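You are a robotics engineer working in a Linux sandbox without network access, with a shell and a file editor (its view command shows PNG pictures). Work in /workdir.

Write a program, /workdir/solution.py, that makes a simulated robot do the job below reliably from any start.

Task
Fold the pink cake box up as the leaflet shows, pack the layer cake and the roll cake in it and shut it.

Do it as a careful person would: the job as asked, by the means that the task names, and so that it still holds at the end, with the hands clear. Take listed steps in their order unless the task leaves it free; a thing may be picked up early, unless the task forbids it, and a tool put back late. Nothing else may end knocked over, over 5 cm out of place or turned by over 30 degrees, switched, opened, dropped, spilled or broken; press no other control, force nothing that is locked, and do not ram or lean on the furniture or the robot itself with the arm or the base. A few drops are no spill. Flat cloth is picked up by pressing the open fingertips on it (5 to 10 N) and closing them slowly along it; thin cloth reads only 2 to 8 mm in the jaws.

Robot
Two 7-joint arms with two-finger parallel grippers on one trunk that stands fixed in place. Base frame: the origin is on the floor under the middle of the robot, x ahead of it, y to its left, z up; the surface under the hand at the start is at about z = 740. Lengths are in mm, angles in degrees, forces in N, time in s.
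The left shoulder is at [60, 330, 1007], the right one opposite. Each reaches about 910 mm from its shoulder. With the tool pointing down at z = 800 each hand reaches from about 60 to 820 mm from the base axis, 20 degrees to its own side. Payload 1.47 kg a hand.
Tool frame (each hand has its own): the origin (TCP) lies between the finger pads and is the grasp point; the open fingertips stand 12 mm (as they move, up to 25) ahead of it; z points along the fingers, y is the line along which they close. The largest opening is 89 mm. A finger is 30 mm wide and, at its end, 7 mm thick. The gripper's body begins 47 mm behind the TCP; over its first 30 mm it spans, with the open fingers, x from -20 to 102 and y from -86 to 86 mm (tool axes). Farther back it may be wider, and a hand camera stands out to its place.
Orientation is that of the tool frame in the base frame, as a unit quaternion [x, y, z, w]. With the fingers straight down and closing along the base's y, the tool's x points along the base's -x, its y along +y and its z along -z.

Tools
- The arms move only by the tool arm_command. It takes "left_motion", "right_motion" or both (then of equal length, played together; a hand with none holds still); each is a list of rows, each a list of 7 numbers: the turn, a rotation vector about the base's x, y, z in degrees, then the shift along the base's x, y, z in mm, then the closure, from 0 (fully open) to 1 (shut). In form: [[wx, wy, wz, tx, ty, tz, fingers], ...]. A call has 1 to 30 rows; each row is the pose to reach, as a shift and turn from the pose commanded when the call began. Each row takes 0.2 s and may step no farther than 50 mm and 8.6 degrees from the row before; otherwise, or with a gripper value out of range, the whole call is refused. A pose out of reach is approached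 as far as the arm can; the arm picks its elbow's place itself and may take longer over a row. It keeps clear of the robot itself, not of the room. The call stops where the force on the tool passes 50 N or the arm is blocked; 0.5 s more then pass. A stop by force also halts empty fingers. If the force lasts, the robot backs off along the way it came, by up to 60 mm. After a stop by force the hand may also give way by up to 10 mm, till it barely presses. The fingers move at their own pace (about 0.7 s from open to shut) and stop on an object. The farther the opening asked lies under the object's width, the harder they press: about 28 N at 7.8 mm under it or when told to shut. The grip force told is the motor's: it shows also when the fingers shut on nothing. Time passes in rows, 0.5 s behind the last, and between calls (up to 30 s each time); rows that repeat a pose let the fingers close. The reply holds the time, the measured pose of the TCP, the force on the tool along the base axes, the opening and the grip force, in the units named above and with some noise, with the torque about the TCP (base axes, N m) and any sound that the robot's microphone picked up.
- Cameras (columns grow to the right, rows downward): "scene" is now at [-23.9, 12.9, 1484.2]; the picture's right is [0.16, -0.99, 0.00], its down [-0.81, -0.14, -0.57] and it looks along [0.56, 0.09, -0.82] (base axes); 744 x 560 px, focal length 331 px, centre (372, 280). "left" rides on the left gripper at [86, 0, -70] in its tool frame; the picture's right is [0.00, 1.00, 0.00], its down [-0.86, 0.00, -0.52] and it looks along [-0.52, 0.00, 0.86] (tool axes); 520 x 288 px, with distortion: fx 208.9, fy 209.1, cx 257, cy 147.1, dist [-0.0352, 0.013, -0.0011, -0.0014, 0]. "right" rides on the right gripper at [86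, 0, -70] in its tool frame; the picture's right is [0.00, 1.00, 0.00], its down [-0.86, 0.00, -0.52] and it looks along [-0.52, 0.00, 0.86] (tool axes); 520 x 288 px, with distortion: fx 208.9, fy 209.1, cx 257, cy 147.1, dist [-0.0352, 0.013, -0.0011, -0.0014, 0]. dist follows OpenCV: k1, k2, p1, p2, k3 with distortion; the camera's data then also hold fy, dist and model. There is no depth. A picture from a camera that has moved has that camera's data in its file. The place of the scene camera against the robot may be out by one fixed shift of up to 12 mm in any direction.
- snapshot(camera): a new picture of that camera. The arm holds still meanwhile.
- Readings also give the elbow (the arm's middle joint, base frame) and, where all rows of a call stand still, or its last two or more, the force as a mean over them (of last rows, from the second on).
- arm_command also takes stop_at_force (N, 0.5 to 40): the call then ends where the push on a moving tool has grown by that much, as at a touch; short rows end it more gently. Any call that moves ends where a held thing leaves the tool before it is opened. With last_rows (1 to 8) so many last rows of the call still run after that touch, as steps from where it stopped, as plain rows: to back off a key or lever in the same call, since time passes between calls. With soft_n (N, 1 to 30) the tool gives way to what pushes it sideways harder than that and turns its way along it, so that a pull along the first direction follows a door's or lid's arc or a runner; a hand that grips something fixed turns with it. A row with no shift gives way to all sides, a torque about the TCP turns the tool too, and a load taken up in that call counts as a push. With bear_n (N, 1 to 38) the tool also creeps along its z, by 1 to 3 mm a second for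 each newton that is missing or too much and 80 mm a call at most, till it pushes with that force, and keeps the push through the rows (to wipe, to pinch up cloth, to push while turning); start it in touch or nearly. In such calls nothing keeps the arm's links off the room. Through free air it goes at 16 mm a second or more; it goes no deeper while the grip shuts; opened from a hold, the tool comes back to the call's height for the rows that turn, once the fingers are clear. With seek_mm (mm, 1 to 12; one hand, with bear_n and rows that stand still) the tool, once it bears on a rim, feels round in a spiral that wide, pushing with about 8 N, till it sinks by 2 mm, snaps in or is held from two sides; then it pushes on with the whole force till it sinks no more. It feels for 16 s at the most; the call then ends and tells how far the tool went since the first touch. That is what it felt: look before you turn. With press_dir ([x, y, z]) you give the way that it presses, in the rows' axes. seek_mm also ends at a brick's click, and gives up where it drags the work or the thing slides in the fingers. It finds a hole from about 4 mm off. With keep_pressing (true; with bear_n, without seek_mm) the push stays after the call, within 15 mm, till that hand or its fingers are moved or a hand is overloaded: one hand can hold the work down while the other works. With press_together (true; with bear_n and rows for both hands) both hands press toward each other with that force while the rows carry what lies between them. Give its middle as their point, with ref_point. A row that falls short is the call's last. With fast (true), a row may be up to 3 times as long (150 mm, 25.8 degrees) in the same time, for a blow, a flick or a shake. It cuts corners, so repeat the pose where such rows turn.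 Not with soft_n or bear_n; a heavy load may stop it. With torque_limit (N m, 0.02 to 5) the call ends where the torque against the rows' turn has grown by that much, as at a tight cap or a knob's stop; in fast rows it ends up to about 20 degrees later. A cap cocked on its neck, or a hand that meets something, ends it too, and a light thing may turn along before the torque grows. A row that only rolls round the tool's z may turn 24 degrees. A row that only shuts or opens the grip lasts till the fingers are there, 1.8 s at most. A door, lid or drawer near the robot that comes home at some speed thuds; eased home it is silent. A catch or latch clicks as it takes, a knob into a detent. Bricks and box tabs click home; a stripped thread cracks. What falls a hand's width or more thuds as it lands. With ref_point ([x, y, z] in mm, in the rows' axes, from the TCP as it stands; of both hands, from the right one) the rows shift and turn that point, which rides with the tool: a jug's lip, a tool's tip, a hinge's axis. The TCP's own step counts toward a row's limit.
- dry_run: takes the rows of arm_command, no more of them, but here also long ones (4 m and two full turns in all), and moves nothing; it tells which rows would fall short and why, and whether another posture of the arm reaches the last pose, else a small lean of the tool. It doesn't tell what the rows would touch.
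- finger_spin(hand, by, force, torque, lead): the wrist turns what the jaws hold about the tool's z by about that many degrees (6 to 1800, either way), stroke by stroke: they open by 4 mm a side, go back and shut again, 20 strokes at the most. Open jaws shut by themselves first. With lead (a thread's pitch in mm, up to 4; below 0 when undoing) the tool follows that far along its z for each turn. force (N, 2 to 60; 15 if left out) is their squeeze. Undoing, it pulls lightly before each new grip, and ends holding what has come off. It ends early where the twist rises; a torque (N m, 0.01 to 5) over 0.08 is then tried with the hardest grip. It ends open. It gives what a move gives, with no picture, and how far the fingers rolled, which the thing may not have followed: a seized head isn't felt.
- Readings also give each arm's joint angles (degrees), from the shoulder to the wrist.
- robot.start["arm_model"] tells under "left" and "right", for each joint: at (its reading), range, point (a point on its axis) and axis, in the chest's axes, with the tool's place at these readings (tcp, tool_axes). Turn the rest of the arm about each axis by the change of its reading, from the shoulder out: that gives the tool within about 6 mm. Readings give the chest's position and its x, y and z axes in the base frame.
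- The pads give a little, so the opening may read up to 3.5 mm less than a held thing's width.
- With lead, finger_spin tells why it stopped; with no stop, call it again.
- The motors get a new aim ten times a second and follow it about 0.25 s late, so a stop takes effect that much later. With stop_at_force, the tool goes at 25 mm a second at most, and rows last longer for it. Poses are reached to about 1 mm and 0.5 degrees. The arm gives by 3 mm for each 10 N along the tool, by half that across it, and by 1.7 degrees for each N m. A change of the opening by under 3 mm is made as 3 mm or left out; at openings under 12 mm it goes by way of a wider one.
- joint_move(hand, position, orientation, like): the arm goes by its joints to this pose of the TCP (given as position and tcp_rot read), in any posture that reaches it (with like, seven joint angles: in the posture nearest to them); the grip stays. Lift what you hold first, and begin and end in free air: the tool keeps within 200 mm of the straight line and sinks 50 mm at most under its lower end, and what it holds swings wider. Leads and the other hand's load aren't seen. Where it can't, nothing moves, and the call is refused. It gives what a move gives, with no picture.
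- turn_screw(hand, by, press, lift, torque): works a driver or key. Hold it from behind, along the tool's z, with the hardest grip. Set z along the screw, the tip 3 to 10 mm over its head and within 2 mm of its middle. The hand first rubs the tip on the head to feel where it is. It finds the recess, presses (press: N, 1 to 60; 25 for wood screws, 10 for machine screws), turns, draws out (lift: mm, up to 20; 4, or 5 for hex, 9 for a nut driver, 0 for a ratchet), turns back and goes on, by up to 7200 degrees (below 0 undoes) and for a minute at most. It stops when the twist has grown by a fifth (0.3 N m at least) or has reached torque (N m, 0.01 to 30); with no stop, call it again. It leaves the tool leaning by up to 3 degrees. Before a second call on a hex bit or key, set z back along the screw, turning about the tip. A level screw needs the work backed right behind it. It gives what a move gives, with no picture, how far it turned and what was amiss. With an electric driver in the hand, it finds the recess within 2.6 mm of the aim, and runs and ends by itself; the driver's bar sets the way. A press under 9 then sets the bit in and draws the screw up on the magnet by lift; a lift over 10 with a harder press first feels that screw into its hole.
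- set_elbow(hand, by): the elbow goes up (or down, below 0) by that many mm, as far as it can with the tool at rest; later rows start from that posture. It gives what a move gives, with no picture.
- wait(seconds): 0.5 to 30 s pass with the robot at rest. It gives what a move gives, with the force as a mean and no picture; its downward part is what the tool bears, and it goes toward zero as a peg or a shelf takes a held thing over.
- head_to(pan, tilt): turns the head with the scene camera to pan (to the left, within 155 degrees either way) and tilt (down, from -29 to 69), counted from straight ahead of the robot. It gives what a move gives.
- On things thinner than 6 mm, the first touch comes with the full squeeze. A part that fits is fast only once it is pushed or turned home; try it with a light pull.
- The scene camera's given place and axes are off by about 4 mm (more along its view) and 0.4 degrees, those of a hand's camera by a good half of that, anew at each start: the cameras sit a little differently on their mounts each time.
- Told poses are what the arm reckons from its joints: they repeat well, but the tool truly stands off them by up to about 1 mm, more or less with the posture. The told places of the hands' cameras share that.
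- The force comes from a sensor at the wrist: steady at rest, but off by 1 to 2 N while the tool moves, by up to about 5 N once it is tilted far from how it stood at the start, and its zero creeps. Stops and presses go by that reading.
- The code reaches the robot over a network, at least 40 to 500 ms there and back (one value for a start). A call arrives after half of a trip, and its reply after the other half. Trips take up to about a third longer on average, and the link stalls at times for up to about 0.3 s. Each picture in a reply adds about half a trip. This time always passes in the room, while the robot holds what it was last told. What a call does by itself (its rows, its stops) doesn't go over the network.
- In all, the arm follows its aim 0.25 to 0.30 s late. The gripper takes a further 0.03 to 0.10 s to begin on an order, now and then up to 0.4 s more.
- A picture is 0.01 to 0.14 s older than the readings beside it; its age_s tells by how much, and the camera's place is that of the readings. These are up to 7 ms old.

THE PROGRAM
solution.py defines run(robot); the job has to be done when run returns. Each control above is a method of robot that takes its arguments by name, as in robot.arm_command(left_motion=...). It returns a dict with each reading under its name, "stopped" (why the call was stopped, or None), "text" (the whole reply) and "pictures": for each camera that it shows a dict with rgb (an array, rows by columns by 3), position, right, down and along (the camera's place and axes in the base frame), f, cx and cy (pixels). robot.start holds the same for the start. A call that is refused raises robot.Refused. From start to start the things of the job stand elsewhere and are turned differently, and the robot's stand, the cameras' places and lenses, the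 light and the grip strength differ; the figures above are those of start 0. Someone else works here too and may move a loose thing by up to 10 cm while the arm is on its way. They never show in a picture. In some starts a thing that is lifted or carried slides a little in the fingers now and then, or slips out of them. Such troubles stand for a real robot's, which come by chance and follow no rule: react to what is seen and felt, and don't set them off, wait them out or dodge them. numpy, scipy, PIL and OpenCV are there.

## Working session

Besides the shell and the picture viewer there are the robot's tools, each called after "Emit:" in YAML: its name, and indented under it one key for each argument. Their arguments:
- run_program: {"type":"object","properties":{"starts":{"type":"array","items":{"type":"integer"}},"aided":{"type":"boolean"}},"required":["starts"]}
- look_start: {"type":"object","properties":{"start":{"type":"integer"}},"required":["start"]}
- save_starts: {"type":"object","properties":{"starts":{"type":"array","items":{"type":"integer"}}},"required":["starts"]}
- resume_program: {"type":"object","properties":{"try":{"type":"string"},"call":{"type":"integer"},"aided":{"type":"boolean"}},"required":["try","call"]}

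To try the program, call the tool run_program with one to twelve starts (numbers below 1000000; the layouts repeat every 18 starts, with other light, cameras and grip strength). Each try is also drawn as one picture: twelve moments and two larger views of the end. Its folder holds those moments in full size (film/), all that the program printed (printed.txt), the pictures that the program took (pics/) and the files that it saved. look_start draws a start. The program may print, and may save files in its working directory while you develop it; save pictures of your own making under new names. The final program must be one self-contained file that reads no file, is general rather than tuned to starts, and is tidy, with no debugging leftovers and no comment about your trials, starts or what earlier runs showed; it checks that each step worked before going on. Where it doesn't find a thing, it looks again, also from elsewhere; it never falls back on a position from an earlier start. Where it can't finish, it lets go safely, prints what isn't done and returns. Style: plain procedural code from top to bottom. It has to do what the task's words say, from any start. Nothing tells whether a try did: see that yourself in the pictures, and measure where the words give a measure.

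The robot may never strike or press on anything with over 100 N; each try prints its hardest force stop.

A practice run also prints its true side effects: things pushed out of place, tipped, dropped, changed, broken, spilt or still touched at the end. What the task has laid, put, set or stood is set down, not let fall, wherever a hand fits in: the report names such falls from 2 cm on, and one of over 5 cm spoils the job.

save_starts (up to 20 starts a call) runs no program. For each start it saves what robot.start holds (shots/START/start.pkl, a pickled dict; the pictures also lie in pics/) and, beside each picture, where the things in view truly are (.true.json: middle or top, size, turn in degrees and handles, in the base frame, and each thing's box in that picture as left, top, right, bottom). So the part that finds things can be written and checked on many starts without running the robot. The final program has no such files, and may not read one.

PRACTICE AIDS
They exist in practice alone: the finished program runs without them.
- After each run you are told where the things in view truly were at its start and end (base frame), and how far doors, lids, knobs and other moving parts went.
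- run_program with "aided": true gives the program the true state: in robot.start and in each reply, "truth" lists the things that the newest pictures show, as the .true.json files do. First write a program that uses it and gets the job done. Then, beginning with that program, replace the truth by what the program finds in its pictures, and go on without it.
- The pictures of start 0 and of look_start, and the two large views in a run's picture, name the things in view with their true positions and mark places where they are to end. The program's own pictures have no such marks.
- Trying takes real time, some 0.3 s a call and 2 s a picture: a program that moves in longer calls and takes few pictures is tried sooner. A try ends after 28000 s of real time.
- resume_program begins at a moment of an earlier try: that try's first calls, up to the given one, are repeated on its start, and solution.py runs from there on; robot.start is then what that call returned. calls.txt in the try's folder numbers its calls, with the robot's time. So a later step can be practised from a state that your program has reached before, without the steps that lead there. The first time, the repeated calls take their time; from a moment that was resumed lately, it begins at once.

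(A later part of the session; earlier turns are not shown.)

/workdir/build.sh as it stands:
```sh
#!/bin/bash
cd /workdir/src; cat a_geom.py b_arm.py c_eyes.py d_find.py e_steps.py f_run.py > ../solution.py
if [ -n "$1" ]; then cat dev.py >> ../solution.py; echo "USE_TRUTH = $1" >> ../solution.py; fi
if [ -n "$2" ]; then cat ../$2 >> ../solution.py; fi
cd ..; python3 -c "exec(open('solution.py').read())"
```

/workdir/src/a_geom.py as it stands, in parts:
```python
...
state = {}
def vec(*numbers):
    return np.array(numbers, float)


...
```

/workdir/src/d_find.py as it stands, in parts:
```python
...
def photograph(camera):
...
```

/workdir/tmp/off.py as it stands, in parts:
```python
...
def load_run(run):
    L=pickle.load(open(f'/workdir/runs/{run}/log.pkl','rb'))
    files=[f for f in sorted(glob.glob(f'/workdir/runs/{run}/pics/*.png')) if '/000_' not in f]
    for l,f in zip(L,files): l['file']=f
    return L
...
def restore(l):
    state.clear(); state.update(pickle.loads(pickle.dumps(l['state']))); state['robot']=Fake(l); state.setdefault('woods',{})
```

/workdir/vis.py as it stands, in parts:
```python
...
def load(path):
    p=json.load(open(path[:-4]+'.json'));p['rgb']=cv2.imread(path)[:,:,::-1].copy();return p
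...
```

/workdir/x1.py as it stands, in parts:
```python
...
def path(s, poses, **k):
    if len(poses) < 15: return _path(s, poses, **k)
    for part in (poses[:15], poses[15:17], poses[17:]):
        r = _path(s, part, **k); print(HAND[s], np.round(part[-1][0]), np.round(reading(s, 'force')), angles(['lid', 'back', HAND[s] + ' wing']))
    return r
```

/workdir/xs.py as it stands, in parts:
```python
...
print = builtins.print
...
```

```bash
cd /workdir && cat src/e_steps.py
```

```text
# ---------------------------------------------------------------- laying the blank out

def push_board(s, name, direction, distance):
    """Pushes a board along one of its axes with two fingertips."""
    board = state['boards'][name]
    half = np.abs(direction @ turn(board[3])[:, :2]) @ BOARD_SIZE / 2
    yaw = s * ((s * np.degrees(np.arctan2(direction[1], direction[0])) + 135) % 180 - 135)
    start = vec(*board[:2], 5) - direction * (half + 28)
    poses = [start + (0, 0, 110), start, start + direction * (12.5 + distance), start + direction * distance,
             start + direction * distance + (0, 0, 110)]
    goals = [waypoint(tip, down(yaw), 55, (0, 0, 0)) for tip in poses]
    play({s: goals[:1]})
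    play({s: goals[1:]}, mm=10)


def uncover(name):
    """Pushes a board that lies on the blank off it, the shortest way, while the other hand holds the blank."""
    board, outline = state['boards'][name], placed(BLANK, state['pose'])
    s = 1 if board[1] > state['pose'][1] else -1
    directions = [turn(board[3] + quarter)[:, 0] for quarter in (0, 90, 180, 270)]
    distance, direction = next((d, way) for d in range(4, 400, 4) for way in directions
                               if gap(outline, board + np.r_[way * d, 0], BOARD_SIZE) > 8)
    path(-s, [((0, -s * 20, 60), down(), 0)])
    press(-s, 0, -s * 20, down(), 0, 6)
    push_board(s, name, direction, distance)
    state['pushes'].append((s, name, direction, distance))
    shift(-s, vec(0, 0, 80))
    state['boards'][name] = find_cake(name)


def overhang(v):
    """How far the front wall juts over the table's edge, all across a finger at v."""
    return state['edge'] - placed(vec((-121.5, v - 8), (-121.5, v + 8)), state['pose'])[:, 0].max()


def lifting_place():
    """The v at which the front wall juts out best for a finger to get under it."""
    return min((-70, -55, -40, -25, 25, 40, 55, 70), key=lambda v: abs(overhang(v) - 24) + 0.05 * abs(abs(v) - 50))


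def drag():
    """Strokes the blank toward the table's edge with light fingertips, of whose way it follows about half."""
    pose, way = state['pose'], np.clip(max(overhang(50), overhang(-50)) - 24, -70, 40)
    move = max((vec(way, aside, 0) for aside in range(-40, 41, 4)),
               key=lambda move: sum(min(room(pose + share * move), 10) for share in (0.2, 0.5, 1.2)) - 0.05 * abs(move[1]))
    path(-1, [((70, 0, 60), down(), 89)])
    press(-1, 70, 0, down(), 89, 1.5)
    position, R, _ = state[-1]
    play({-1: [(position + 2 * move, R, 89)]}, mm=12)
    shift(-1, vec(0, 0, 50))


# ---------------------------------------------------------------- front and back

def raise_front():
    """Folds the overhanging front wall from below, far past upright because it springs back."""
    v = lifting_place()
    wrist_y = placed(vec(-270, v), state['pose'])[1]
    s, R = 1 if wrist_y < 0 else -1, down(0, 35, np.interp(wrist_y, (-190, -70, 70, 190), (-25, 0, 0, 25)))

    def under(angle, reach, depth=0):
        c, n = cos_sin(angle)
        return vec(-63.6 - reach * c, v, reach * n) + depth * R[:, 2] - 15.5 * R[:, 0], R
    path(-s, [((45, 0.6 * v, 60), lean(0, 10, -s * 10))])
    press(-s, 45, 0.6 * v, lean(0, 10, -s * 10), 0, 9)
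    swing(s, waypoint((-150, v, 100), R))
    path(s, [under(0, 65, -30), under(0, 65, 18), under(0, 60, 18)], mm=20)
    path(s, [under(t, 59, 18) for t in range(5, 51, 5)] + [under(t, 43) for t in np.linspace(58, 148, 16)])
    call('wait', seconds=20)
    path(s, [under(110, 46), under(75, 50), ((-100, v, 80), R), ((-110, s * 110, 130), down())])
    shift(-s, vec(0, 0, 100))


def front_pose(s, h, opening=0, u=-63.6):
    return vec(u, s * 35, h), down(-s * 90), opening


def pinch_front(s):
    path(s, [front_pose(s, 110, 49, -73), front_pose(s, 30, 49, -73)])
    path(s, [front_pose(s, 30, 27, -66), front_pose(s, 31)], hold=3)
    holds(s, 1, 3.5, 'the front wall')


def holds(s, least, most, what):
    if not least < reading(s, 'gripper_width') < most:
        raise RuntimeError('the %s hand does not hold %s' % (HAND[s], what))


def carry(s, pose):
    state['pose'] = pose
    path(s, [front_pose(s, 31.5)], mm=25, deg=5, hold=1, loaded=True)
    holds(s, 1, 3.5, 'the front wall')


def release_front(s):
    path(s, [front_pose(s, 30.5), front_pose(s, 31, 44, -66)], hold=2)
    path(s, [front_pose(s, 110, 44, -68)])


def move_box(pose):
    pinch_front(-1)
    carry(-1, pose)
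    release_front(-1)


def behind_lid(s, angle, v=71):
    """Shut fingers reaching in from the side, under the tuck flap as lid and back wall turn up together."""
    c, n = cos_sin(angle)
    gap_under = 20 * abs(c) + 10 * n
    tip = vec(63.6 + 208 * c + gap_under * n, s * v, 208 * n - gap_under * c - np.interp(angle, (60, 100), (11, 0)))
    return tip, down(-s * np.interp(angle, (30, 70), (100, 90)), 50)


def lift_lid(pose):
    """Tips the blank over the table's edge, so that the other hand gets under the lid and can bend it up."""
    def tipped(angle, opening=0, back=0):
        tip, R, _ = front_pose(-1, 31)
        return rot((0, -1, 0), angle) @ (tip - R[:, 2] * back), rot((0, -1, 0), angle) @ R, opening
    pinch_front(-1)
    carry(-1, pose)
    tip, R = vec(274, 58, 25), down(-102, 68)
    swing(1, waypoint(tip + (0, 60, 110), R))
    path(-1, [tipped(t) for t in (4, 8, 12, 15, 18)], hold=1, loaded=True)
    holds(-1, 1, 3.5, 'the front wall')
    path(1, [(tip + (10, 60, 50), R), (tip + (9, 45, 8), R), (tip, R)], mm=20)
    path(-1, [tipped(t) for t in (15, 13, 11.5)], hold=1)
    path(-1, [tipped(11.5, 36)], hold=2)
    path(-1, [tipped(11.5, 36, 60), ((10, -10, 85), lean(90, -20)), ((30, -10, 25), lean(90, -20))])
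    path(-1, [((30, -10, -3), lean(90, -20))], mm=6)
    path(1, [behind_lid(1, t) for t in (*range(25, 97, 5), 85, 70, 55, 40, 28)]
         + [behind_lid(1, 28, 125), behind_lid(1, 50, 200)])
    shift(-1, vec(0, 0, 110))


def hold_side(s):
    """Presses a flat side wall onto the table with open fingers."""
    R = lean(s * 90, 0, s * 14)
    path(s, [((0, s * 205, 90), R, 89)])
    press(s, 0, s * 188, R, 89, 4.5)


def raise_back():
    hold_side(-1)
    path(1, [behind_lid(1, 50, 200), behind_lid(1, 20, 130), behind_lid(1, 20)])
    path(1, [behind_lid(1, t) for t in range(25, 151, 5)])
    call('wait', seconds=25)
    path(1, [behind_lid(1, t) for t in (135, 120, 105, 90, 75, 62)] + [behind_lid(1, 62, 200)])
    shift(-1, vec(0, 0, 110))


def against(name, folds, u, v, R, half=(15.5, 10)):
    """Shut fingertips that touch the outside of a panel at this point of it."""
    point, axes = on_panel(name, folds, u, v)
    return point - axes[:, 2] * (1 + np.abs(axes[:, 2] @ R[:, :2]) @ half), R


def fold_ears(s):
    """Folds the ears of both walls right over, so that they spring back to a little inside the side's line."""
    def ear(wall, angle):
        name = '%s %s ear' % (HAND[s], wall)
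        if wall == 'back':
            R, leaning, u = lean(s * 20, np.interp(angle, (0, 90), (-15, -30)), s * 52), (78, 86, 80, 70), 87.6
        else:
            R, leaning, u = lean(-s * 60, 0, s * 10), (78, 88, 84, 74), -87.6
        return against(name, {wall: np.interp(angle, (0, 30, 90, 160), leaning), name: angle}, u, s * 133.4, R)
    hold_side(-s)
    for wall, ways_in, ways_out in (('back', ((20, 70, 80), (20, 40, 28), (20, 0, 0)), ((-35, 0, 10), (-60, 20, 55))),
                                    ('front', ((-20, 0, 75), (-20, 0, 0)), ((25, 0, 10), (25, 0, 60)))):
        tip, R = ear(wall, 0)
        path(s, [(tip + vec(*way) * (1, s, 1), R) for way in ways_in] + [ear(wall, t) for t in range(0, 171, 10)])
        call('wait', seconds=2)
        tip, R = ear(wall, 170)
        path(s, [(tip + vec(*way) * (1, s, 1), R) for way in ways_out])
    path(s, [((-60, s * 170, 110), R)])
    shift(-s, vec(0, 0, 110))


# ---------------------------------------------------------------- the side walls

def beside(s, corner, slant, opening=0):
    """Jaws across side s, slanting outward; corner is the (v, h) of the outer fingertip's pad."""
    c, n = cos_sin(slant)
    R = rot((-s, 0, 0), slant) @ lean(0, -np.interp(slant, (40, 65), (13, 0)))
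    return vec(-32, s * (corner[0] - opening / 2 * c), corner[1] + opening / 2 * n), R, opening


def tipped_up(v, h, tilt):
    """Where a point gets to when the box is tipped about its far bottom edge."""
    c, n = cos_sin(tilt)
    return vec(-95.8 + (v + 95.8) * c - h * n, (v + 95.8) * n + h * c)


def under_side(s, v, h, tilt):
    return beside(s, tipped_up(v, h, tilt) + 7 * vec(*cos_sin(70)) * (1, -1), 70)


def rolling(s, angle):
    """One finger stays outside the wall while the other takes the inner wall over its top.

    It pushes close to the two creases at first, so that the outer one of them gives way before the inner one.
    """
    reach = np.interp(angle, (50, 90, 115, 140, 155), (22, 17, 17, 36, 48))
    c, n = cos_sin(angle)
    inner = vec(np.interp(angle, (0, 90, 180), (96.8, 93, 90)) - reach * n, np.interp(angle, (0, 90, 180), (59, 60, 59)) + reach * c)
    outer = vec(97.5, min(46, inner[1]))
    across = inner - outer
    return beside(s, outer, np.degrees(np.arctan2(across[1], -across[0])), np.linalg.norm(across))


def roll_inner_wall(s):
    """Rolls the raised wall's inner half over the ears and seats its tabs. True if it then stands firm."""
    path(s, [beside(s, (98, 46), 80, opening) for opening in (0, 17, 34, 34)])
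    path(s, [rolling(s, t) for t in range(15, 146, 5)])
    call('wait', seconds=10)
    path(s, [rolling(s, t) for t in (150, 155, 160)])
    path(s, [beside(s, (93.5, 13), 0)], hold=4)
    path(s, [beside(s, (98, 14), 0, 10)], hold=5)
    # A lighter grip that slides down the wall takes the tabs into their slots.
    path(s, [beside(s, (101.5, 26), 0, 16)], hold=2)
    path(s, [beside(s, (94.5, 26), 0, 2)], hold=4)
    path(s, [beside(s, (94.5, 11), 0, 2)], mm=1.5)
    path(s, [beside(s, (98, 12), 0, 10)], hold=4)
    path(s, [beside(s, (105, 16), 0, 24)], hold=3)
    path(s, [beside(s, (105, 72), 0, 24), beside(s, (93, 72), 0)], hold=2)
    unloaded = reading(s, 'force')[2]
    path(s, [beside(s, (93, 64), 0), beside(s, (93, 57.5), 0)], mm=4, hold=8)
    firm = reading(s, 'force')[2] > unloaded + 5
    path(s, [beside(s, (93, 110), 0), beside(s, (200, 130), 0)])
    return firm


def fold_side(s):
    """Raises a side wall and rolls it over the ears.

    The other hand holds the far side, by its ears or by its finished wall, and tips the box
    so that the fingers get under the flat wall.
    """
    walled, side = -s in state['walled'], HAND[s]

    def clamp(h, opening=0, tilt=0, v=93.4):
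        v, h = tipped_up(-v, h + (22.2 if walled else 2.2), tilt)
        return vec(4, s * v, h), rot((s, 0, 0), tilt) @ lean(s * 180, -8), opening

    def outside(angle, reach, tilt=0):
        c, n = cos_sin(angle)
        return under_side(s, 95.8 + reach * c + n, 1 + reach * n - c, tilt)
    tip, R, opening = clamp(4, 36, v=94)
    way_in = [(tip + (-70, -s * 20, 120), down(s * 90), opening)] + [
        (tip + offset, R, opening) for offset in ((-40, 0, 100), (-8, 0, 60), (0, 0, 4))]
    aside = ((0, s * 230, 165), down(-s * 45, 30))
    path(-s, way_in)
    if not walled:
        path(-s, [(tip - (0, 0, 4), R, opening)], mm=3)
        path(s, [aside, behind_lid(s, 58, 200)] + [behind_lid(s, t) for t in (58, 65, 75, 85, 89, 92)])
    path(-s, [clamp(1.5, 26), clamp(2.5, 16), clamp(3)], hold=3)
    holds(-s, *((5, 8) if walled else (1, 3.5)), 'the far side')
    if not walled:
        path(s, [behind_lid(s, 80), behind_lid(s, 70), behind_lid(s, 70, 200), aside])

    path(s, [beside(s, (250, 120), 50), under_side(s, 240, -18, 12)])
    path(-s, [clamp(3.5, 0, 12)], mm=10, deg=3, hold=1, loaded=True)
    path(s, [under_side(s, v, h, 12) for v, h in ((203, -14), (200, 0), (192, 24), (176, 42), (155, 48))], mm=15)
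    stages = ((45, 62, 9), (55, 52, 5), (65, 48, 2), (72, 47, 0), (80, 47, 0), (90, 47, 0))
    play({-s: [waypoint(*clamp(3.5 if tilt else 2.5, 0, tilt)) for _, _, tilt in stages],
          s: [waypoint(*outside(*stage)) for stage in stages]}, mm=6, deg=2)
    state['folds'].update({side + ' outer': 50, side + ' top': 40, side + ' inner': 55})
    for again in (False, True, True):
        if again:
            path(s, [beside(s, (200, 90), 50)] + [outside(t, 47) for t in (25, 45, 60, 72, 80, 90)], mm=15)
        if roll_inner_wall(s):
            state['walled'].add(s)
            break
    path(-s, [clamp(8, 40, v=94)], hold=2)
    path(-s, way_in[2::-1])


# ---------------------------------------------------------------- the lid's flaps

def fold_tuck():
    """Creases the tuck flap only a little past square: its spring is what keeps the lid shut."""
    def grip(angle, opening=0, out=0):
        point, axes = on_panel('tuck', {'back': 90, 'tuck': angle}, 272.7, -66)
        z = unit(vec(0, 1, 0) - 0.2 * axes[:, 0])
        x = unit(z * (axes[:, 0] @ z) - axes[:, 0])
        return point - z * out, np.column_stack([x, np.cross(z, x), z]), opening
    pinch_front(1)
    path(-1, [((20, -220, 220), lean(0, 0, -70), 44), grip(0, 44, 130), grip(0, 44, 60), grip(0, 44)])
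    path(-1, [grip(0)], hold=3)
    holds(-1, 1, 3.5, 'the tuck flap')
    path(-1, [grip(t) for t in (*range(5, 101, 5), *range(95, 59, -5))])
    path(-1, [grip(60, 36)], hold=2)
    path(-1, [grip(60, 36, 110), ((40, -220, 190), lean(0, 0, -60))])
    release_front(1)


def fold_wing(s):
    """Folds a wing of the lid right over, so that it springs back to square."""
    name = HAND[s] + ' wing'

    def wing(angle):
        folds = {'back': np.interp(angle, (60, 160), (90, 86.5)), 'lid': np.interp(angle, (0, 20, 90, 160), (0, 8, 0, -6)), name: angle}
        R = lean(s * 20, np.interp(angle, (0, 90), (0, -30)), s * 52)
        return against(name, folds, 163, s * np.interp(angle, (90, 125), (119.5, 126)), R)
    pinch_front(-s)
    tip, R = wing(0)
    path(s, [(tip + (20, s * 80, 40), R), (tip + (20, 0, 0), R)] + [wing(t) for t in np.linspace(0, 164, 18)])
    call('wait', seconds=10)
    tip, R = wing(164)
    path(s, [(tip + (-35, 0, 0), R), (tip + (-65, s * 15, 5), R), ((-30, s * 200, 140), R)])
    release_front(-s)


# ---------------------------------------------------------------- the cakes

SQUEEZE = {'layer cake': 9.4, 'roll cake': 4.4}
GRIP_NEEDED = {'layer cake': 2.5, 'roll cake': 1.0}
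TIPS_ABOVE_FOOT = {'layer cake': 6, 'roll cake': 11}


def squeeze(s, name):
    """Grips the cake between the open fingers, no harder than it needs; a slack grip is taken anew."""
    position, R, _ = state[s]
    for closer in (0, 0, 0, 1, 1, 2, 3, 5, 7):
        play({s: [(position, R, 47)]}, hold=2)
        play({s: [(position, R, CAKE_SIZE[1] - SQUEEZE[name] - closer)]}, hold=6)
        if grip_force(s) > GRIP_NEEDED[name]:
            return
    raise RuntimeError('the fingers do not feel the ' + name)


def grasp(s, name, place):
    """Comes down on a cake, looking again on the way, and grips it."""
    def over(height, opening):
        return waypoint((*place[:2], height), down(s * ((s * place[3] + 135) % 180 - 135)), opening, (0, 0, 0))
    height = 135
    for _ in range(6):
        play({s: [over(height, 70)]}, hold=2)
        seen = cake_in(photograph(HAND[s]), name, place, (130, 130), 3)
        if seen is None:
            raise RuntimeError('the hand camera does not show the ' + name)
        steady, place = np.linalg.norm(seen[:2] - place[:2]) < 7, seen
        if steady and height == 66:
            break
        height = 66 if steady or height == 135 else 135
    else:
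        raise RuntimeError('the %s does not stay in place' % name)
    play({s: [over(56, 64)]})
    play({s: [over(20, 64), over(3, 64)]}, mm=6, stop_at_force=2.5)
    if tips_height(s) > BOARD_HEIGHT + 12:
        raise RuntimeError('the fingers came down on top of the ' + name)
    foot = BOARD_HEIGHT if tips_height(s) > 6 else 0
    play({s: [over(foot + TIPS_ABOVE_FOOT[name], 47)]})
    squeeze(s, name)


def hold_offset(s, name):
    """How far the held cake lies off the fingers' middle, along the tool's x."""
    position, R = measured(s)
    guess = vec(*position[:2], TABLE + tips_height(s) - TIPS_ABOVE_FOOT[name], np.degrees(np.arctan2(R[1, 0], R[0, 0])))
    seen = cake_in(photograph(HAND[s]), name, guess, (40, 40))
    if not holds_cake(s):
        raise RuntimeError('the %s is not in the fingers' % name)
    return 0 if seen is None else (seen[:3] - position) @ R[:, 0]


def stow(s, name, u, first_offset):
    """Takes a lifted cake round the lid's wing, allows for any sliding in the fingers, lowers it and lets go."""
    R, floor = down(-s * 90), 2.5 + TIPS_ABOVE_FOOT[name]

    def carry_by(*stops, **options):
        return path(s, [((u, v, floor + up), R, state[s][2]) for u, v, up in stops], loaded=True, **options)
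    u_now, v_now = in_box_frame(measured(s)[0])
    carry_by((u_now, s * max(abs(v_now), 215), 40), (-60, s * 215, 40), mm=25, deg=7, hold=1)
    pose, _, filled = box_in(photograph('scene'), {})
    if filled < WELL_SEEN:
        raise RuntimeError('the box is not to be seen')
    state['pose'], v = pose, s * (hold_offset(s, name) - first_offset)
    carry_by((-66, s * 200, 82), (-66, v, 82), (-26, v, 80), (-22, v, 64), mm=22, hold=1)
    carry_by((u - 2, v, 40), (u, v, 20), (u, v, 0), mm=15, stop_at_force=5)
    if tips_height(s) > floor + 10:
        raise RuntimeError('something is in the way of the ' + name)
    shift(s, vec(0, 0, 0), 44, hold=3)
    path(s, [((u, v, 46), R, 44)], mm=12)
    path(s, [((-24, v, 70), R, 44), ((-66, v, 100), R), ((-66, s * 150, 130), R)])


def pack(name, u):
    """Sets a cake down across the box, or else back where it was."""
    place = find_cake(name)
    s = 1 if place[1] > state['pose'][1] else -1
    grasp(s, name, place)
    home, R, opening = state[s]
    try:
        first_offset = hold_offset(s, name)
        shift(s, vec(0, 0, 30), mm=10, loaded=True)
        stow(s, name, u, first_offset)
    except RuntimeError:
        if holds_cake(s):
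            u_now, v_now = in_box_frame(measured(s)[0])
            way_out = ((u_now - 6, v_now), (-66, v_now), (-66, s * 215)) if abs(v_now) < 200 else ()
            path(s, [((*stop, 96), down(-s * 90), opening) for stop in way_out], mm=22, loaded=True)
            play({s: [(home + (0, 0, up), R, opening) for up in (40, 20, 0)]}, mm=20, hold=1, loaded=True)
        raise


def push_cake_back(name):
    """Pushes a cake to the back of the box, where the lid leaves the hand no room to set it down.

    The right hand bears on a side wall meanwhile. The left fingers feel their way down past the front wall.
    """
    v, R = in_box_frame(state['packed'][name])[1], down(90)
    path(-1, [beside(-1, (200, 130), 50), beside(-1, (85, 76), 62)])
    if not path(-1, [beside(-1, (85, 52), 62)], stop_at_force=3):
        raise RuntimeError('the side wall was not felt')
    shift(-1, vec(0, 0, -2))
    path(1, [((-66, 150, 120), R), ((-66, v, 100), R), ((-42, v, 70), R), ((-42, v, 52), R)], mm=25)
    if all(path(1, [((u, v, 47), R), ((u, v, 27), R)], stop_at_force=4) for u in range(-50, -37, 3)):
        raise RuntimeError('there is no room for the fingers before the ' + name)
    path(1, [((-34, v, 27), R), ((14, v, 24), lean(90, -14)), ((4, v, 27), lean(90, -14))], mm=8)
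    path(1, [((-24, v, 70), R), ((-66, v, 100), R), ((-66, 150, 130), R)])
    path(-1, [beside(-1, (90, 80), 62), beside(-1, (200, 130), 50)])


# ---------------------------------------------------------------- shutting

def tuck_in(s):
    """One hand swings the tuck flap in past the front wall while the other rolls the lid down."""
    R = lean(-s * 90, -55)

    def on_tuck(lid, tuck, reach=36):
        return against('tuck', {'back': 90, 'lid': lid, 'tuck': tuck}, 245.7 + reach, 0, R, (15.5, 7))

    def on_lid(lid, back=0):
        """The fingers stand behind the hinge and stop the box from sliding; their knuckle holds the lid."""
        c, n = cos_sin(lid - 32)
        return vec(64.6 + back + 18 * n + 11 * c, 0, 59.5 - 18 * c + 11 * n), lean(s * 90, 32 - lid)
    swing(s, waypoint((-140, 0, 230), R))
    path(s, [((-140, 0, 70), R), ((-110, 0, 40), R), ((-73, 0, 32), R)], mm=30)
    path(-s, [((130, -s * 190, 110), down(s * 90)), ((130, -s * 120, 50), down(s * 90)), on_lid(32, 54)])
    path(-s, [on_lid(t) for t in (32, 40, 46, 51)], mm=8, deg=3)
    path(s, [((-135, 0, 60), R), ((-135, 0, 160), R), on_tuck(55, 0)])
    path(s, [on_tuck(55, t) for t in range(20, 115, 4)], mm=4)
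    stages = ((60, 114), (64, 114), (68, 112, 30), (72, 104, 22), (76, 60, 22))
    play({-s: [waypoint(*on_lid(stage[0])) for stage in stages], s: [waypoint(*on_tuck(*stage)) for stage in stages]}, mm=3, deg=1.5)
    path(s, [((-135, 0, 60), R)])
    path(-s, [on_lid(84)], deg=2)
    shift(-s, vec(0, 0, 50))
    path(-s, [((60, -s * 60, 170), down(s * 90))])
    path(s, [((-140, 0, 230), R)])
    swing(s, park_pose(s))


def shut_lid():
    """Tucks the flap in unless it is in, then holds the lid home for a while so that its crease sets."""
    s = 1 if state['pose'][1] < 0 else -1
    if not folded('lid', 66):
        tuck_in(s)
    path(-s, [((-45, 0, 150), down(s * 90)), ((-45, 0, 85), down(s * 90))])
    path(-s, [((-45, 0, 56), down(s * 90))], mm=3, stop_at_force=10)
    call('wait', seconds=10)
    shift(-s, vec(0, 0, 110))
```

```bash
cd /workdir && cat src/f_run.py src/dev.py
```

```text
# ---------------------------------------------------------------- the job

def attempt(what, step, arguments, done, expected=(), tries=3):
    """Does a step, looks at the box and does the step again until done() holds."""
    state['task'] = what
    for _ in range(tries):
        try:
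            step(*arguments)
            park(*HAND)
        except (RuntimeError, state['robot'].Refused) as trouble:
            print('Trouble while trying to %s: %s' % (what, trouble))
            retreat()
        look(expected)
        if done():
            return
    raise RuntimeError('it did not work in %d tries' % tries)


def folded(name, least, most=180):
    return least <= state['folds'].get(name, 0) <= most


def near(pose, mm, degrees):
    return bool(np.all(np.abs(state['pose'] - pose) <= (*np.broadcast_to(mm, 2), degrees)))


def juts_out():
    return 17 < overhang(lifting_place()) < max(32, state['edge'] - 215)


def ears_folded(s):
    """Seen from the robot the front ear lies before other card, so the hand's camera checks that it doesn't stick out."""
    front, back = HAND[s] + ' front ear', HAND[s] + ' back ear'
    state['folds'][front] = 0
    sticks_out = box_in(photograph(HAND[s]), {front: 92}, 16, 0)[1][front] < 42
    state['folds'][front] = 0 if sticks_out else 92
    return not sticks_out and folded(back, 70, 125)


def lay_out():
    """Finds everything, frees the blank and drags it until its front wall overhangs the table."""
    call('head_to', pan=0, tilt=57)
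    stand_aside()
    look(span=280, swing_by=90)
    attempt('measure the blank', survey, (), lambda: 'edge' in state)
    state['boards'] = {name: find_cake(name) for name in CAKE_HEIGHT}
    for name in CAKE_HEIGHT:
        def clear():
            return gap(placed(BLANK, state['pose']), state['boards'][name], BOARD_SIZE) > -4
        if not clear():
            attempt('push the board off the blank', uncover, (name,), clear)
    if not juts_out():
        attempt('drag the blank to the edge', drag, (), juts_out, tries=10)


def fold_box():
    attempt('raise the front wall', raise_front, (), lambda: folded('front', 60, 110), {'front': 83})
    pose = roomy_pose([state['edge'] + 2], 0, 90, hands=area(232, 365, 0, 262))
    attempt('lift the lid', lift_lid, (pose,), lambda: folded('back', 22), {'back': 34, 'lid': 0})
    pose = roomy_pose(np.maximum(state['edge'] + 72, np.arange(360, 421, 10)), 0, 12, area(-65, 65, -216, 216),
                      np.vstack([area(-124, 120, -312, 312), area(-92, 72, -396, 396), area(232, 300, 50, 200)]))
    attempt('move the box off the edge', move_box, (pose,), lambda: near(pose, 20, 5), {'back': 34})
    attempt('raise the back wall', raise_back, (), lambda: folded('back', 72, 100), {'back': 81, 'lid': 0})
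    for s, side in HAND.items():
        ears = {side + ' front ear': 92, side + ' back ear': 90}
        attempt('fold the %s ears' % side, fold_ears, (s,), lambda: ears_folded(s),
                {**ears, 'back': 75, 'front': 68})
    attempt('straighten the front wall', move_box, (pose,), lambda: near(pose, 20, 5), {'front': 87, 'back': 75})
    for s, side in HAND.items():
        wall = {side + ' outer': 90, side + ' top': 90, side + ' inner': 90, side + ' front ear': 90, side + ' back ear': 90}
        attempt('fold the %s wall' % side, fold_side, (s,),
                lambda: s in state['walled'] and folded(side + ' outer', 80), {**wall, 'back': 89})
    pose = roomy_pose([max(state['edge'] + 115, 450)], 0, 60, area(-65, 80, -140, 140), area(-130, 120, -200, 200))
    attempt('move the box back', move_box, (pose,), lambda: near(pose, 20, 5), {'back': 89})
    attempt('fold the tuck flap', fold_tuck, (), lambda: folded('tuck', 30), {'tuck': 49, 'back': 87, 'lid': 0})
    for s, side in HAND.items():
        attempt('fold the %s wing' % side, fold_wing, (s,), lambda: folded(side + ' wing', 87),
                {side + ' wing': 90, 'back': 84, 'lid': -2})


def packed(name, least_u, most_u):
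    """Whether the cake lies across the box, with its middle within these bounds."""
    x, y, yaw = state['pose']
    seen = cake_in(photograph('scene'), name, vec(x, y, TABLE + 2, yaw + 90), (64, 40))
    if seen is None:
        return False
    state['packed'][name] = seen
    u, v = in_box_frame(seen)
    return least_u < u < most_u and abs(v) < 26 and abs((seen[3] - yaw) % 180 - 90) < 20


def lid_shut():
    """Seen from above a lid that stands ajar looks shut, so a hand's camera checks from the side."""
    path(1, [((-22, 230, 50), lean(0, 0, 55))], hold=2)
    view = photograph('left')
    park(1)

    def folds(lid):
        return {**state['folds'], 'lid': lid, 'tuck': np.interp(lid, (62, 72), (55, 90))}
    fits = [fit(view, 'card', lambda numbers: box_faces(numbers[:3], folds(numbers[3])), (*state['pose'], lid),
                (4, 4, 1, 6), vec(2, 2, 2, 0.5)) for lid in (90, 75, 50, 20)]
    numbers, _, filled = max(fits, key=lambda found: found[1])
    state['folds'] = folds(numbers[3])
    look()
    return filled > WELL_SEEN and folded('lid', 89)


def pack_and_shut():
    for s, name, direction, distance in state['pushes'][::-1]:
        if distance > 25:
            attempt('push the board back', push_board, (s, name, -direction, distance), lambda: True)
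    attempt('pack the layer cake', pack, ('layer cake', -10), lambda: packed('layer cake', -45, 52), tries=5)
    attempt('push the layer cake back', push_cake_back, ('layer cake',), lambda: packed('layer cake', 34, 52))
    attempt('pack the roll cake', pack, ('roll cake', -19), lambda: packed('roll cake', -45, 5), tries=5)
    attempt('shut the lid', shut_lid, (), lid_shut, {'lid': 85, 'tuck': 90, 'back': 90}, tries=5)


def run(robot):
    state.clear()
    state.update(robot=robot, reading=robot.start, task='find the things', pose=vec(480, 0, 0), folds={},
                 correction=np.zeros(4), pushes=[], walled=set(), woods={}, packed={})
    for s in HAND:
        state[s] = (*measured(s), 89)
    try:
        lay_out()
        fold_box()
        pack_and_shut()
        print('The box is folded, packed and shut.')
    except (RuntimeError, robot.Refused) as trouble:
        print('Not done: could not %s (%s); the steps after it are left undone.' % (state['task'], trouble))
        retreat()


# ---- practice overlay
import json, pickle, builtins, time
np.set_printoptions(precision=1, suppress=True, linewidth=200)
LOG = []
def print(*a, **k):
    text = ' '.join(map(str, a))
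    open('dev.txt', 'a').write(text + '\n')
    if LOUD or text.startswith(('Trouble', 'Not', 'The', 'FAIL', 'done')): builtins.print(text[:170])
LOUD = False
NAMES = {'front wall': 'front', 'back wall': 'back', 'lid': 'lid', 'tuck flap': 'tuck'}
for _s in ('left', 'right'):
    NAMES.update({_s + ' ' + a: _s + ' ' + b for a, b in (('front ear', 'front ear'), ('back ear', 'back ear'), ('lid wing', 'wing'), ('outer wall', 'outer'), ('wall top', 'top'), ('inner wall', 'inner'))})
TRUE = {'folds': {}}
def short(k): return ''.join(w[0] for w in k.split()).upper() if ' ' in k else k
_call = call
TIGHT = {}
def call(control, **a):
    r = _call(control, **a)
    for s, h in HAND.items():
        q = vec(*r[h + '_joint angles']); m = np.minimum(q - JOINT_RANGE[0], JOINT_RANGE[1] - q)
        if m.min() < TIGHT.get(s, (99,))[0]: TIGHT[s] = (m.min(), int(m.argmin()) + 1, q.round().astype(int).tolist())
    if r.get('stopped') and 'as much as' not in r['stopped']: print('   [stop]', state['task'], r['stopped'][:110])
    if 'short' in r['text']: print('   [short]', state['task'], control, [re.findall(r'[^\n]*short[^\n]*', r['text'])[0][:230]], [np.round(r[h + '_position']).tolist() for h in HAND.values() if h + '_motion' in a])
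    return r
class Spy:
    def __init__(self, robot): self.robot = robot
    def __getattr__(self, k): return getattr(self.robot, k)
    def snapshot(self, **a):
        r = self.robot.snapshot(**a)
        t = r.get('truth') or []
        t = t.get('things', t) if isinstance(t, dict) else t
        T = {x['name'].replace('pink cake box ', ''): x for x in t}
        TRUE['folds'] = {NAMES[k]: v['now'] for k, v in T.items() if k in NAMES}
        if 'pink cake box' in T:
            b = T['pink cake box']; TRUE['pose'] = vec(*b['centre'][:2], (b['yaw'] + 270) % 360 - 180); TRUE['tilt'] = b['tilt']
        for k in CAKE_HEIGHT:
            if k in T: TRUE[k] = vec(*T[k]['centre'][:2], T[k]['foot_top_z'][0], T[k]['yaw'])
        LOG.append(pickle.loads(pickle.dumps(dict(task=state['task'], camera=a['camera'], true=TRUE, time=state['reading']['time_s'], state={k: v for k, v in state.items() if k not in ('robot', 'reading')}))))
        pickle.dump(LOG, open('log.pkl', 'wb'))
        return r
_run = run
def run(robot): _run(Spy(robot))
_look = look
def look(expected=(), **k):
    _look(expected, **k)
    LOG[-1]['expected'] = dict(expected); LOG[-1]['after'] = dict(pose=state['pose'].copy(), folds=dict(state['folds'])); pickle.dump(LOG, open('log.pkl', 'wb'))
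    if 'pose' in TRUE:
        print('%4d' % state['reading']['time_s'], state['task'][:18], TRUE['pose'], 'err', state['pose'] - TRUE['pose'], ' '.join('%s=%.0f/%.0f' % (short(n), TRUE['folds'].get(n, np.nan), state['folds'][n]) for n in dict(expected)))
        if USE_TRUTH and 'edge' in state: state['pose'] = TRUE['pose'].copy(); state['folds'].update({**dict(expected), **TRUE['folds']})
    else: print('%4d' % state['reading']['time_s'], state['task'][:18], state['pose'], ' '.join('%s=%.0f' % (short(n), state['folds'][n]) for n in dict(expected)))
_survey = survey
def survey():
    _survey(); print('     survey', state['pose'] - TRUE.get('pose', 0), 'edge %.1f' % state['edge'], 'corr', state['correction'])
_cake_in = cake_in
def cake_in(view, name, *a):
    p = _cake_in(view, name, *a)
    if name in TRUE:
        e = None if p is None else p - TRUE[name]
        if e is not None: e[3] = (e[3] + 90) % 180 - 90
        print('     ', LOG[-1]['camera'], name[:5], TRUE[name], 'err', e)
    return p
_ears = ears_folded
def ears_folded(s):
    ok = _ears(s); print('      front ear by hand %.0f' % state['folds'][HAND[s] + ' front ear']); return ok

_gf = grip_force
def grip_force(s):
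    f = _gf(s); print('        F %.1f at %.1f/%.1f' % (f, reading(s, 'gripper_width'), state[s][2])); return f
_grasp = grasp
def grasp(s, name, place):
    f = reading(s, 'gripper_force'); _grasp(s, name, place); print('      grip %.1f at %.1f/%.1f tips %.1f (shut %.0f)' % (reading(s, 'gripper_force'), reading(s, 'gripper_width'), state[s][2], tips_height(s), f))

def resume(robot, run_name, time_s, openings=(0, 0)):
    L = pickle.load(open('/workdir/runs/%s/log.pkl' % run_name, 'rb'))
    l = [l for l in L if l['time'] <= time_s + 0.5][-1]
    state.clear(); state.update(l['state']); state.update(robot=Spy(robot), reading=robot.start)
    for s, o in zip(HAND, openings): state[s] = (*measured(s), o)
def trace(pictures=()):
    global call
    inner = call
    def call(control, **a):
        r = inner(control, **a); out = '%5.1f %s' % (r['time_s'], control[:3])
        for s, h in HAND.items():
            p, R = measured(s); B = turn(state['pose'][2]); w = r[h + '_gripper_width']
            tip = (p + R[:, 2] * tip_ahead(w) - (*state['pose'][:2], TABLE)) @ B
            if h + '_motion' in a or control != 'arm_command':
                e = ''
                if h + '_motion' in a:
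                    m = a[h + '_motion'][-1]; e = 'e%s r%.1f' % ((p - state[s][0] - m[3:6]).round(1), np.degrees(np.linalg.norm(rotation_between(Rotation.from_rotvec(np.radians(m[:3])).as_matrix() @ state[s][1], R))))
                out += ' | %s %s w%.1f %s q%s' % (h[0], tip.round(), w, e, np.round(r[h + '_joint angles']).astype(int).tolist())
            out += ' F%s%s' % (h[0], np.round(r[h + '_force']).astype(int).tolist())
        t = r.get('truth') or []; t = t.get('things', t) if isinstance(t, dict) else t
        print(out, ' '.join('%s=%.0f' % (short(NAMES[x['name'][14:]]), x['now']) for x in t if x['name'][14:] in NAMES and NAMES[x['name'][14:]] in pictures))
        return r
def angles(names=None):
    t = state['reading'].get('truth') or []; t = t.get('things', t) if isinstance(t, dict) else t
    d = {NAMES[x['name'][14:]]: x['now'] for x in t if x['name'][14:] in NAMES}
    b = [x for x in t if x['name'] == 'pink cake box']
    return ' '.join('%s=%.1f' % (short(k), d[k]) for k in sorted(d) if names is None or k in names) + (' box%s t%s' % (b[0]['centre'], b[0]['tilt']) if b else '')
def step(s, pose, names=None, **k):
    path(s, [pose], **k); p, R = measured(s)
    print(np.round(pose[0][1:]), 'o%.0f/%.1f' % (pose[2] if len(pose) > 2 else 0, reading(s, 'gripper_width')), 'e', (p - state[s][0])[1:], 'F', np.round(reading(s, 'force')), angles(names))

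def say(w, s=1, names=None):
    print('      ', w, 'w %.1f' % reading(s, 'gripper_width'), np.round(reading(s, 'force')), angles(names or [HAND[s] + k for k in (' top', ' inner', ' back ear', ' front ear', ' outer')] + ['front']))
_ls = lid_shut
def lid_shut():
    ok = _ls(); t = LOG[-2]['true']['folds']; print('   side view: lid %.1f' % state['folds']['lid'], ok, 'true', t.get('lid'), t.get('tuck'), t.get('front')); return ok

_park = park
def park(*sides):
    _park(*sides)
    for s in sides:
        q = vec(*reading(s, 'joint angles')); d = q - posture(s, *measured(s)); t = TIGHT.pop(s, (99,))
        if np.abs(d).max() > 30 or t[0] < 12: print('          post', HAND[s], q.round().astype(int).tolist(), 'off %.0f' % np.abs(d).max(), 'tight %.0f j%d %s' % t if t[0] < 12 else '')
_roll = roll_inner_wall
def roll_inner_wall(s):
    ok = _roll(s); print('      firm', ok, angles([HAND[s] + k for k in (' top', ' inner', ' outer')])); return ok
_tuck_in = tuck_in
def tuck_in(s):
    global play
    inner = play
    def play(paths, **k):
        r = inner(paths, **k)
        if k.get('mm') in (3, 4): print('      tuck', np.round(reading(s, 'force')), angles(['lid', 'tuck', 'front']))
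        return r
    try: _tuck_in(s)
    finally: play = inner
_dev_run = run
def run(robot):
    _dev_run(robot)
    print('done', *('%s %s' % (n[:5], np.r_[(TRUE[n][:2] - TRUE['pose'][:2]) @ turn(TRUE['pose'][2])[:2, :2], (TRUE[n][3] - TRUE['pose'][2]) % 180 - 90]) for n in CAKE_HEIGHT if n in TRUE))
    stand_aside(); call('head_to', pan=150, tilt=-20); photograph('scene'); photograph('left'); photograph('right')
```

```bash
cd /workdir && cat tmp/off.py mos.py && grep -h "side view" runs/12[01]_start*/dev.txt runs/11[0-9]_start*/dev.txt | head -80; ls runs | tail -30
```

```text
import pickle,json,glob,sys,time
exec(open('/workdir/solution.py').read().split('# ---- practice')[0])
np.set_printoptions(precision=1, suppress=True, linewidth=200)
def load_run(run):
    L=pickle.load(open(f'/workdir/runs/{run}/log.pkl','rb'))
    files=[f for f in sorted(glob.glob(f'/workdir/runs/{run}/pics/*.png')) if '/000_' not in f]
    for l,f in zip(L,files): l['file']=f
    return L
def picture(l):
    p=json.load(open(l['file'][:-4]+'.json')); p['rgb']=cv2.imread(l['file'])[...,::-1].copy(); return p
class Fake:
    Refused=KeyError
    def __init__(s,l): s.l=l
    def snapshot(s,camera): return dict(pictures={camera:picture(s.l)})
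def restore(l):
    state.clear(); state.update(pickle.loads(pickle.dumps(l['state']))); state['robot']=Fake(l); state.setdefault('woods',{})
import sys,cv2,numpy as np,glob
# mos.py run idx...   (idx = number in the order of pictures taken by the program)
run=sys.argv[1]; ims=[]
files=[f for f in sorted(glob.glob(f'runs/{run}/pics/*.png')) if '/000_' not in f]
for k in sys.argv[2:]:
    f=files[int(k)]; im=cv2.imread(f)
    if 'scene' in f: im=cv2.resize(im[130:400,192:552],(520,390),interpolation=cv2.INTER_CUBIC)
    else: im=np.vstack([im,np.zeros((102,520,3),np.uint8)])
    cv2.putText(im,k+' '+f[-14:-4],(5,18),0,0.5,(0,255,255),1); ims.append(im)
n=3 if len(ims)>4 else 2
while len(ims)%n: ims.append(np.zeros_like(ims[0]))
cv2.imwrite('tmp/m.png',np.vstack([np.hstack(ims[i:i+n]) for i in range(0,len(ims),n)]))
   side view: lid 89.0 True true 90.9 None 89.3
   side view: lid 91.1 True true 91.0 None 89.3
   side view: lid 90.4 True true 90.9 None 89.4
   side view: lid 94.1 False true 90.8 None 89.3
   side view: lid 93.7 False true 90.8 None 89.3
   side view: lid 95.1 False true 90.9 None 89.3
   side view: lid 94.6 False true 90.9 None 89.3
   side view: lid 94.8 False true 90.9 None 89.4
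   side view: lid 93.6 True true 90.9 None 89.3
   side view: lid 90.9 True true 90.8 None 89.2
   side view: lid 93.1 True true 90.9 None 89.3
   side view: lid 101.9 True true 90.8 None 89.3
   side view: lid 90.4 True true 90.9 None 89.4
   side view: lid 92.6 False true 91.1 None 89.5
   side view: lid 92.8 False true 91.1 None 89.5
   side view: lid 92.9 True true 91.1 None 89.5
   side view: lid 90.5 True true 91.3 None 89.7
   side view: lid 91.1 True true 90.9 None 89.3
121_start1
121_start10
121_start11
121_start12
121_start15
121_start16
121_start17
121_start2
121_start4
121_start5
121_start8
122_start1
122_start4
122_start6
123_start1
123_start11
124_start1
124_start11
125_start11
125_start4
125_start6
126_start11
126_start12
126_start4
127_start11
127_start12
128_start11
128_start12
128_start4
128_start6
```

View /workdir/runs/121_start11/pics/456_left.png

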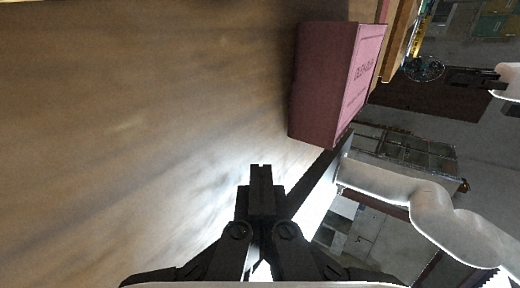

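```bash
cd /workdir && ./build.sh && cat > tmp/lids.py <<'E'
exec(open('/workdir/tmp/off.py').read())
import os
items=[]
for d in sorted(glob.glob('runs/*_start*'),key=lambda d:int(d.split('/')[1].split('_')[0])):
    if not os.path.exists(d+'/log.pkl'): continue
    try: L=load_run(d[5:])
    except Exception as e: continue
    for i,l in enumerate(L):
        if l['task']=='shut the lid' and l['camera']=='left' and 'file' in l and 'left' in l['file']:
            p=json.load(open(l['file'][:-4]+'.json'))
            if p['position'][2]<950: items.append((d,i,l))
print(len(items))
pickle.dump(items,open('tmp/lids.pkl','wb'))
for d,i,l in items: print(d,i,l['true']['folds'].get('lid'),l['true'].get('pose'),l['state']['pose'], np.round(json.load(open(l['file'][:-4]+'.json'))['position']))
E
python3 tmp/lids.py
```

```text
47
runs/079_start8 44 46.9 [432.   3.  -1.] [428.8   1.1  -0.1] [341.   2. 947.]
runs/079_start8 50 46.9 [414.   4.  -2.] [412.2   1.9  -1.6] [298.  28. 903.]
runs/080_start8 53 55.0 [465.  -1.  -4.] [461.9  -3.   -4.1] [508. 301. 844.]
runs/081_start8 44 38.2 [431.   0.  -3.] [427.6  -0.7  -2.7] [224. -77. 924.]
runs/081_start8 50 73.6 [425.   0.  -4.] [416.2  -2.4  -2.4] [505. 303. 844.]
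runs/082_start8 44 50.0 [439.   5.  -2.] [435.9   3.7  -1.8] [290. -80. 870.]
runs/082_start8 50 90.9 [439. -12.   9.] [435.8 -14.2   9.4] [508. 309. 845.]
runs/083_start10 40 56.5 [438.  -1.   1.] [432.5   0.6   0.3] [495. 308. 844.]
runs/083_start10 43 56.5 [432.   1.   0.] [431.    2.6  -0.1] [495. 310. 844.]
runs/083_start10 46 56.6 [429.   1.  -1.] [426.1   2.2  -0.6] [492. 309. 843.]
runs/083_start10 49 56.5 [427.   2.  -1.] [424.8   3.4  -1.1] [493. 310. 844.]
runs/083_start10 52 56.6 [422.   2.  -1.] [420.1   3.8  -0.4] [486. 310. 844.]
runs/083_start9 40 90.7 [440.   6.   0.] [438.2   5.6   0.8] [497. 314. 844.]
runs/083_start14 40 90.6 [459.  -2.  -1.] [456.5   2.6  -2.3] [532. 306. 845.]
runs/083_start15 42 56.5 [442.  -6.  -3.] [443.6  -3.8  -3.6] [527. 299. 845.]
runs/083_start15 45 56.5 [442.  -6.  -3.] [439.5  -3.8  -3.8] [524. 300. 844.]
runs/083_start15 48 56.5 [442.  -6.  -3.] [435.2  -2.9  -4.2] [521. 299. 844.]
runs/083_start15 51 56.6 [442.  -6.  -3.] [432.6  -2.7  -4.2] [519. 300. 844.]
runs/083_start15 54 56.5 [442.  -6.  -3.] [428.4  -1.9  -3.7] [512. 301. 843.]
runs/083_start0 41 90.8 [437.  63.  -1.] [432.6  61.9  -1.8] [506. 368. 844.]
runs/083_start13 44 90.8 [439.  -6.  -2.] [438.2  -1.5  -2.4] [516. 303. 844.]
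runs/083_start12 42 91.0 [437.   1.   1.] [434.6   2.1   0.6] [496. 310. 844.]
runs/083_start3 43 90.9 [459.   1.   1.] [458.1  -0.4   1.1] [517. 308. 844.]
runs/083_start7 43 90.7 [465.  -1.  -3.] [466.5  -2.6  -3.7] [549. 299. 844.]
runs/083_start11 48 74.2 [424.  56.  17.] [419.9  52.1  17.4] [388. 365. 844.]
runs/083_start11 51 75.7 [424.  56.  17.] [419.9  52.1  17.4] [388. 367. 843.]
runs/083_start11 54 76.2 [424.  56.  17.] [424.2  53.1  17.2] [394. 368. 841.]
runs/083_start11 57 76.3 [424.  56.  17.] [419.7  52.1  17.4] [388. 368. 842.]
runs/083_start6 41 90.8 [456.   4.  -3.] [454.6   3.6  -3.8] [539. 305. 845.]
runs/121_start5 42 91.3 [453.  -2.  -4.] [454.2  -1.1  -4.9] [543. 299. 844.]
runs/121_start11 44 90.8 [432.  -4.   0.] [428.9  -4.7   0.4] [491. 303. 844.]
runs/121_start11 47 90.8 [432.  -4.   0.] [428.9  -4.5   0.4] [491. 304. 844.]
runs/121_start11 50 90.9 [432.  -4.   0.] [428.7  -3.9   0.2] [491. 304. 845.]
runs/121_start11 53 90.9 [432.  -4.   0.] [428.3  -3.9   0.3] [490. 304. 844.]
runs/121_start11 56 90.9 [432.  -4.   0.] [428.3  -4.1   0. ] [492. 304. 845.]
runs/121_start8 45 90.9 [436.   3.   2.] [430.9  -1.1   2.4] [480. 309. 844.]
runs/121_start15 43 90.8 [445.  -4.  -1.] [443.6   0.   -0.8] [512. 306. 845.]
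runs/121_start17 42 90.8 [457.   0.   0.] [453.4  -1.3   0.3] [515. 307. 845.]
runs/121_start10 42 90.9 [438.   0.   0.] [434.5  -1.1  -0.1] [498. 306. 845.]
runs/121_start2 46 90.9 [445.  -2.   2.] [444.6  -0.6   2.4] [496. 309. 844.]
runs/121_start4 42 91.1 [504.  -1.  -2.] [502.   -1.1  -2.3] [577. 305. 844.]
runs/121_start4 45 91.1 [504.  -1.  -2.] [502.   -0.9  -2.2] [576. 305. 844.]
runs/121_start4 48 91.1 [503.  -2.  -2.] [501.8  -1.1  -2.1] [576. 305. 843.]
runs/121_start16 43 90.9 [456.  -1.  -1.] [451.8   0.   -1.2] [521. 306. 844.]
runs/121_start12 48 90.9 [440.  -5.  -2.] [435.6  -1.7  -2.7] [513. 302. 844.]
runs/121_start0 43 90.9 [430.  57.   0.] [431.5  56.8  -0.8] [500. 363. 843.]
runs/121_start1 42 91.0 [507.  -2.  -2.] [506.3   0.   -1.6] [579. 306. 844.]
```

```bash
cd /workdir && cat > tmp/lids2.py <<'E'
exec(open('/workdir/tmp/off.py').read())
items=pickle.load(open('tmp/lids.pkl','rb'))
seen=set(); ims=[]
for d,i,l in items[2:]:
    key=(d,round(l['true']['folds'].get('lid')/10))
    if key in seen or l['state']['pose'][0]<0: continue
    p=json.load(open(l['file'][:-4]+'.json'))
    if p['position'][2]>850: continue
    seen.add(key)
    restore(l)
    w=state['woods'].setdefault('left',[])
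    view=photograph('left')
    im=cv2.imread(l['file']); 
    K=view['K']; im=cv2.undistort(im,K,vec(*p['dist']))
    c=view['card']; m=np.zeros_like(im); m[...,1]=np.clip(c,0,1)*255; m[...,2]=np.clip(-c,0,1)*120
    t=np.hstack([im[:190,270:470],m[:190,270:470]]).copy()
    cv2.putText(t,'%s %.0f'%(d[5:],l['true']['folds'].get('lid')),(3,185),0,0.45,(0,255,255),1)
    ims.append(t)
while len(ims)%4: ims.append(ims[0]*0)
cv2.imwrite('tmp/m.png',np.vstack([np.hstack(ims[i:i+4]) for i in range(0,len(ims),4)]))
E
python3 tmp/lids2.py
```

```text
(no output)
```

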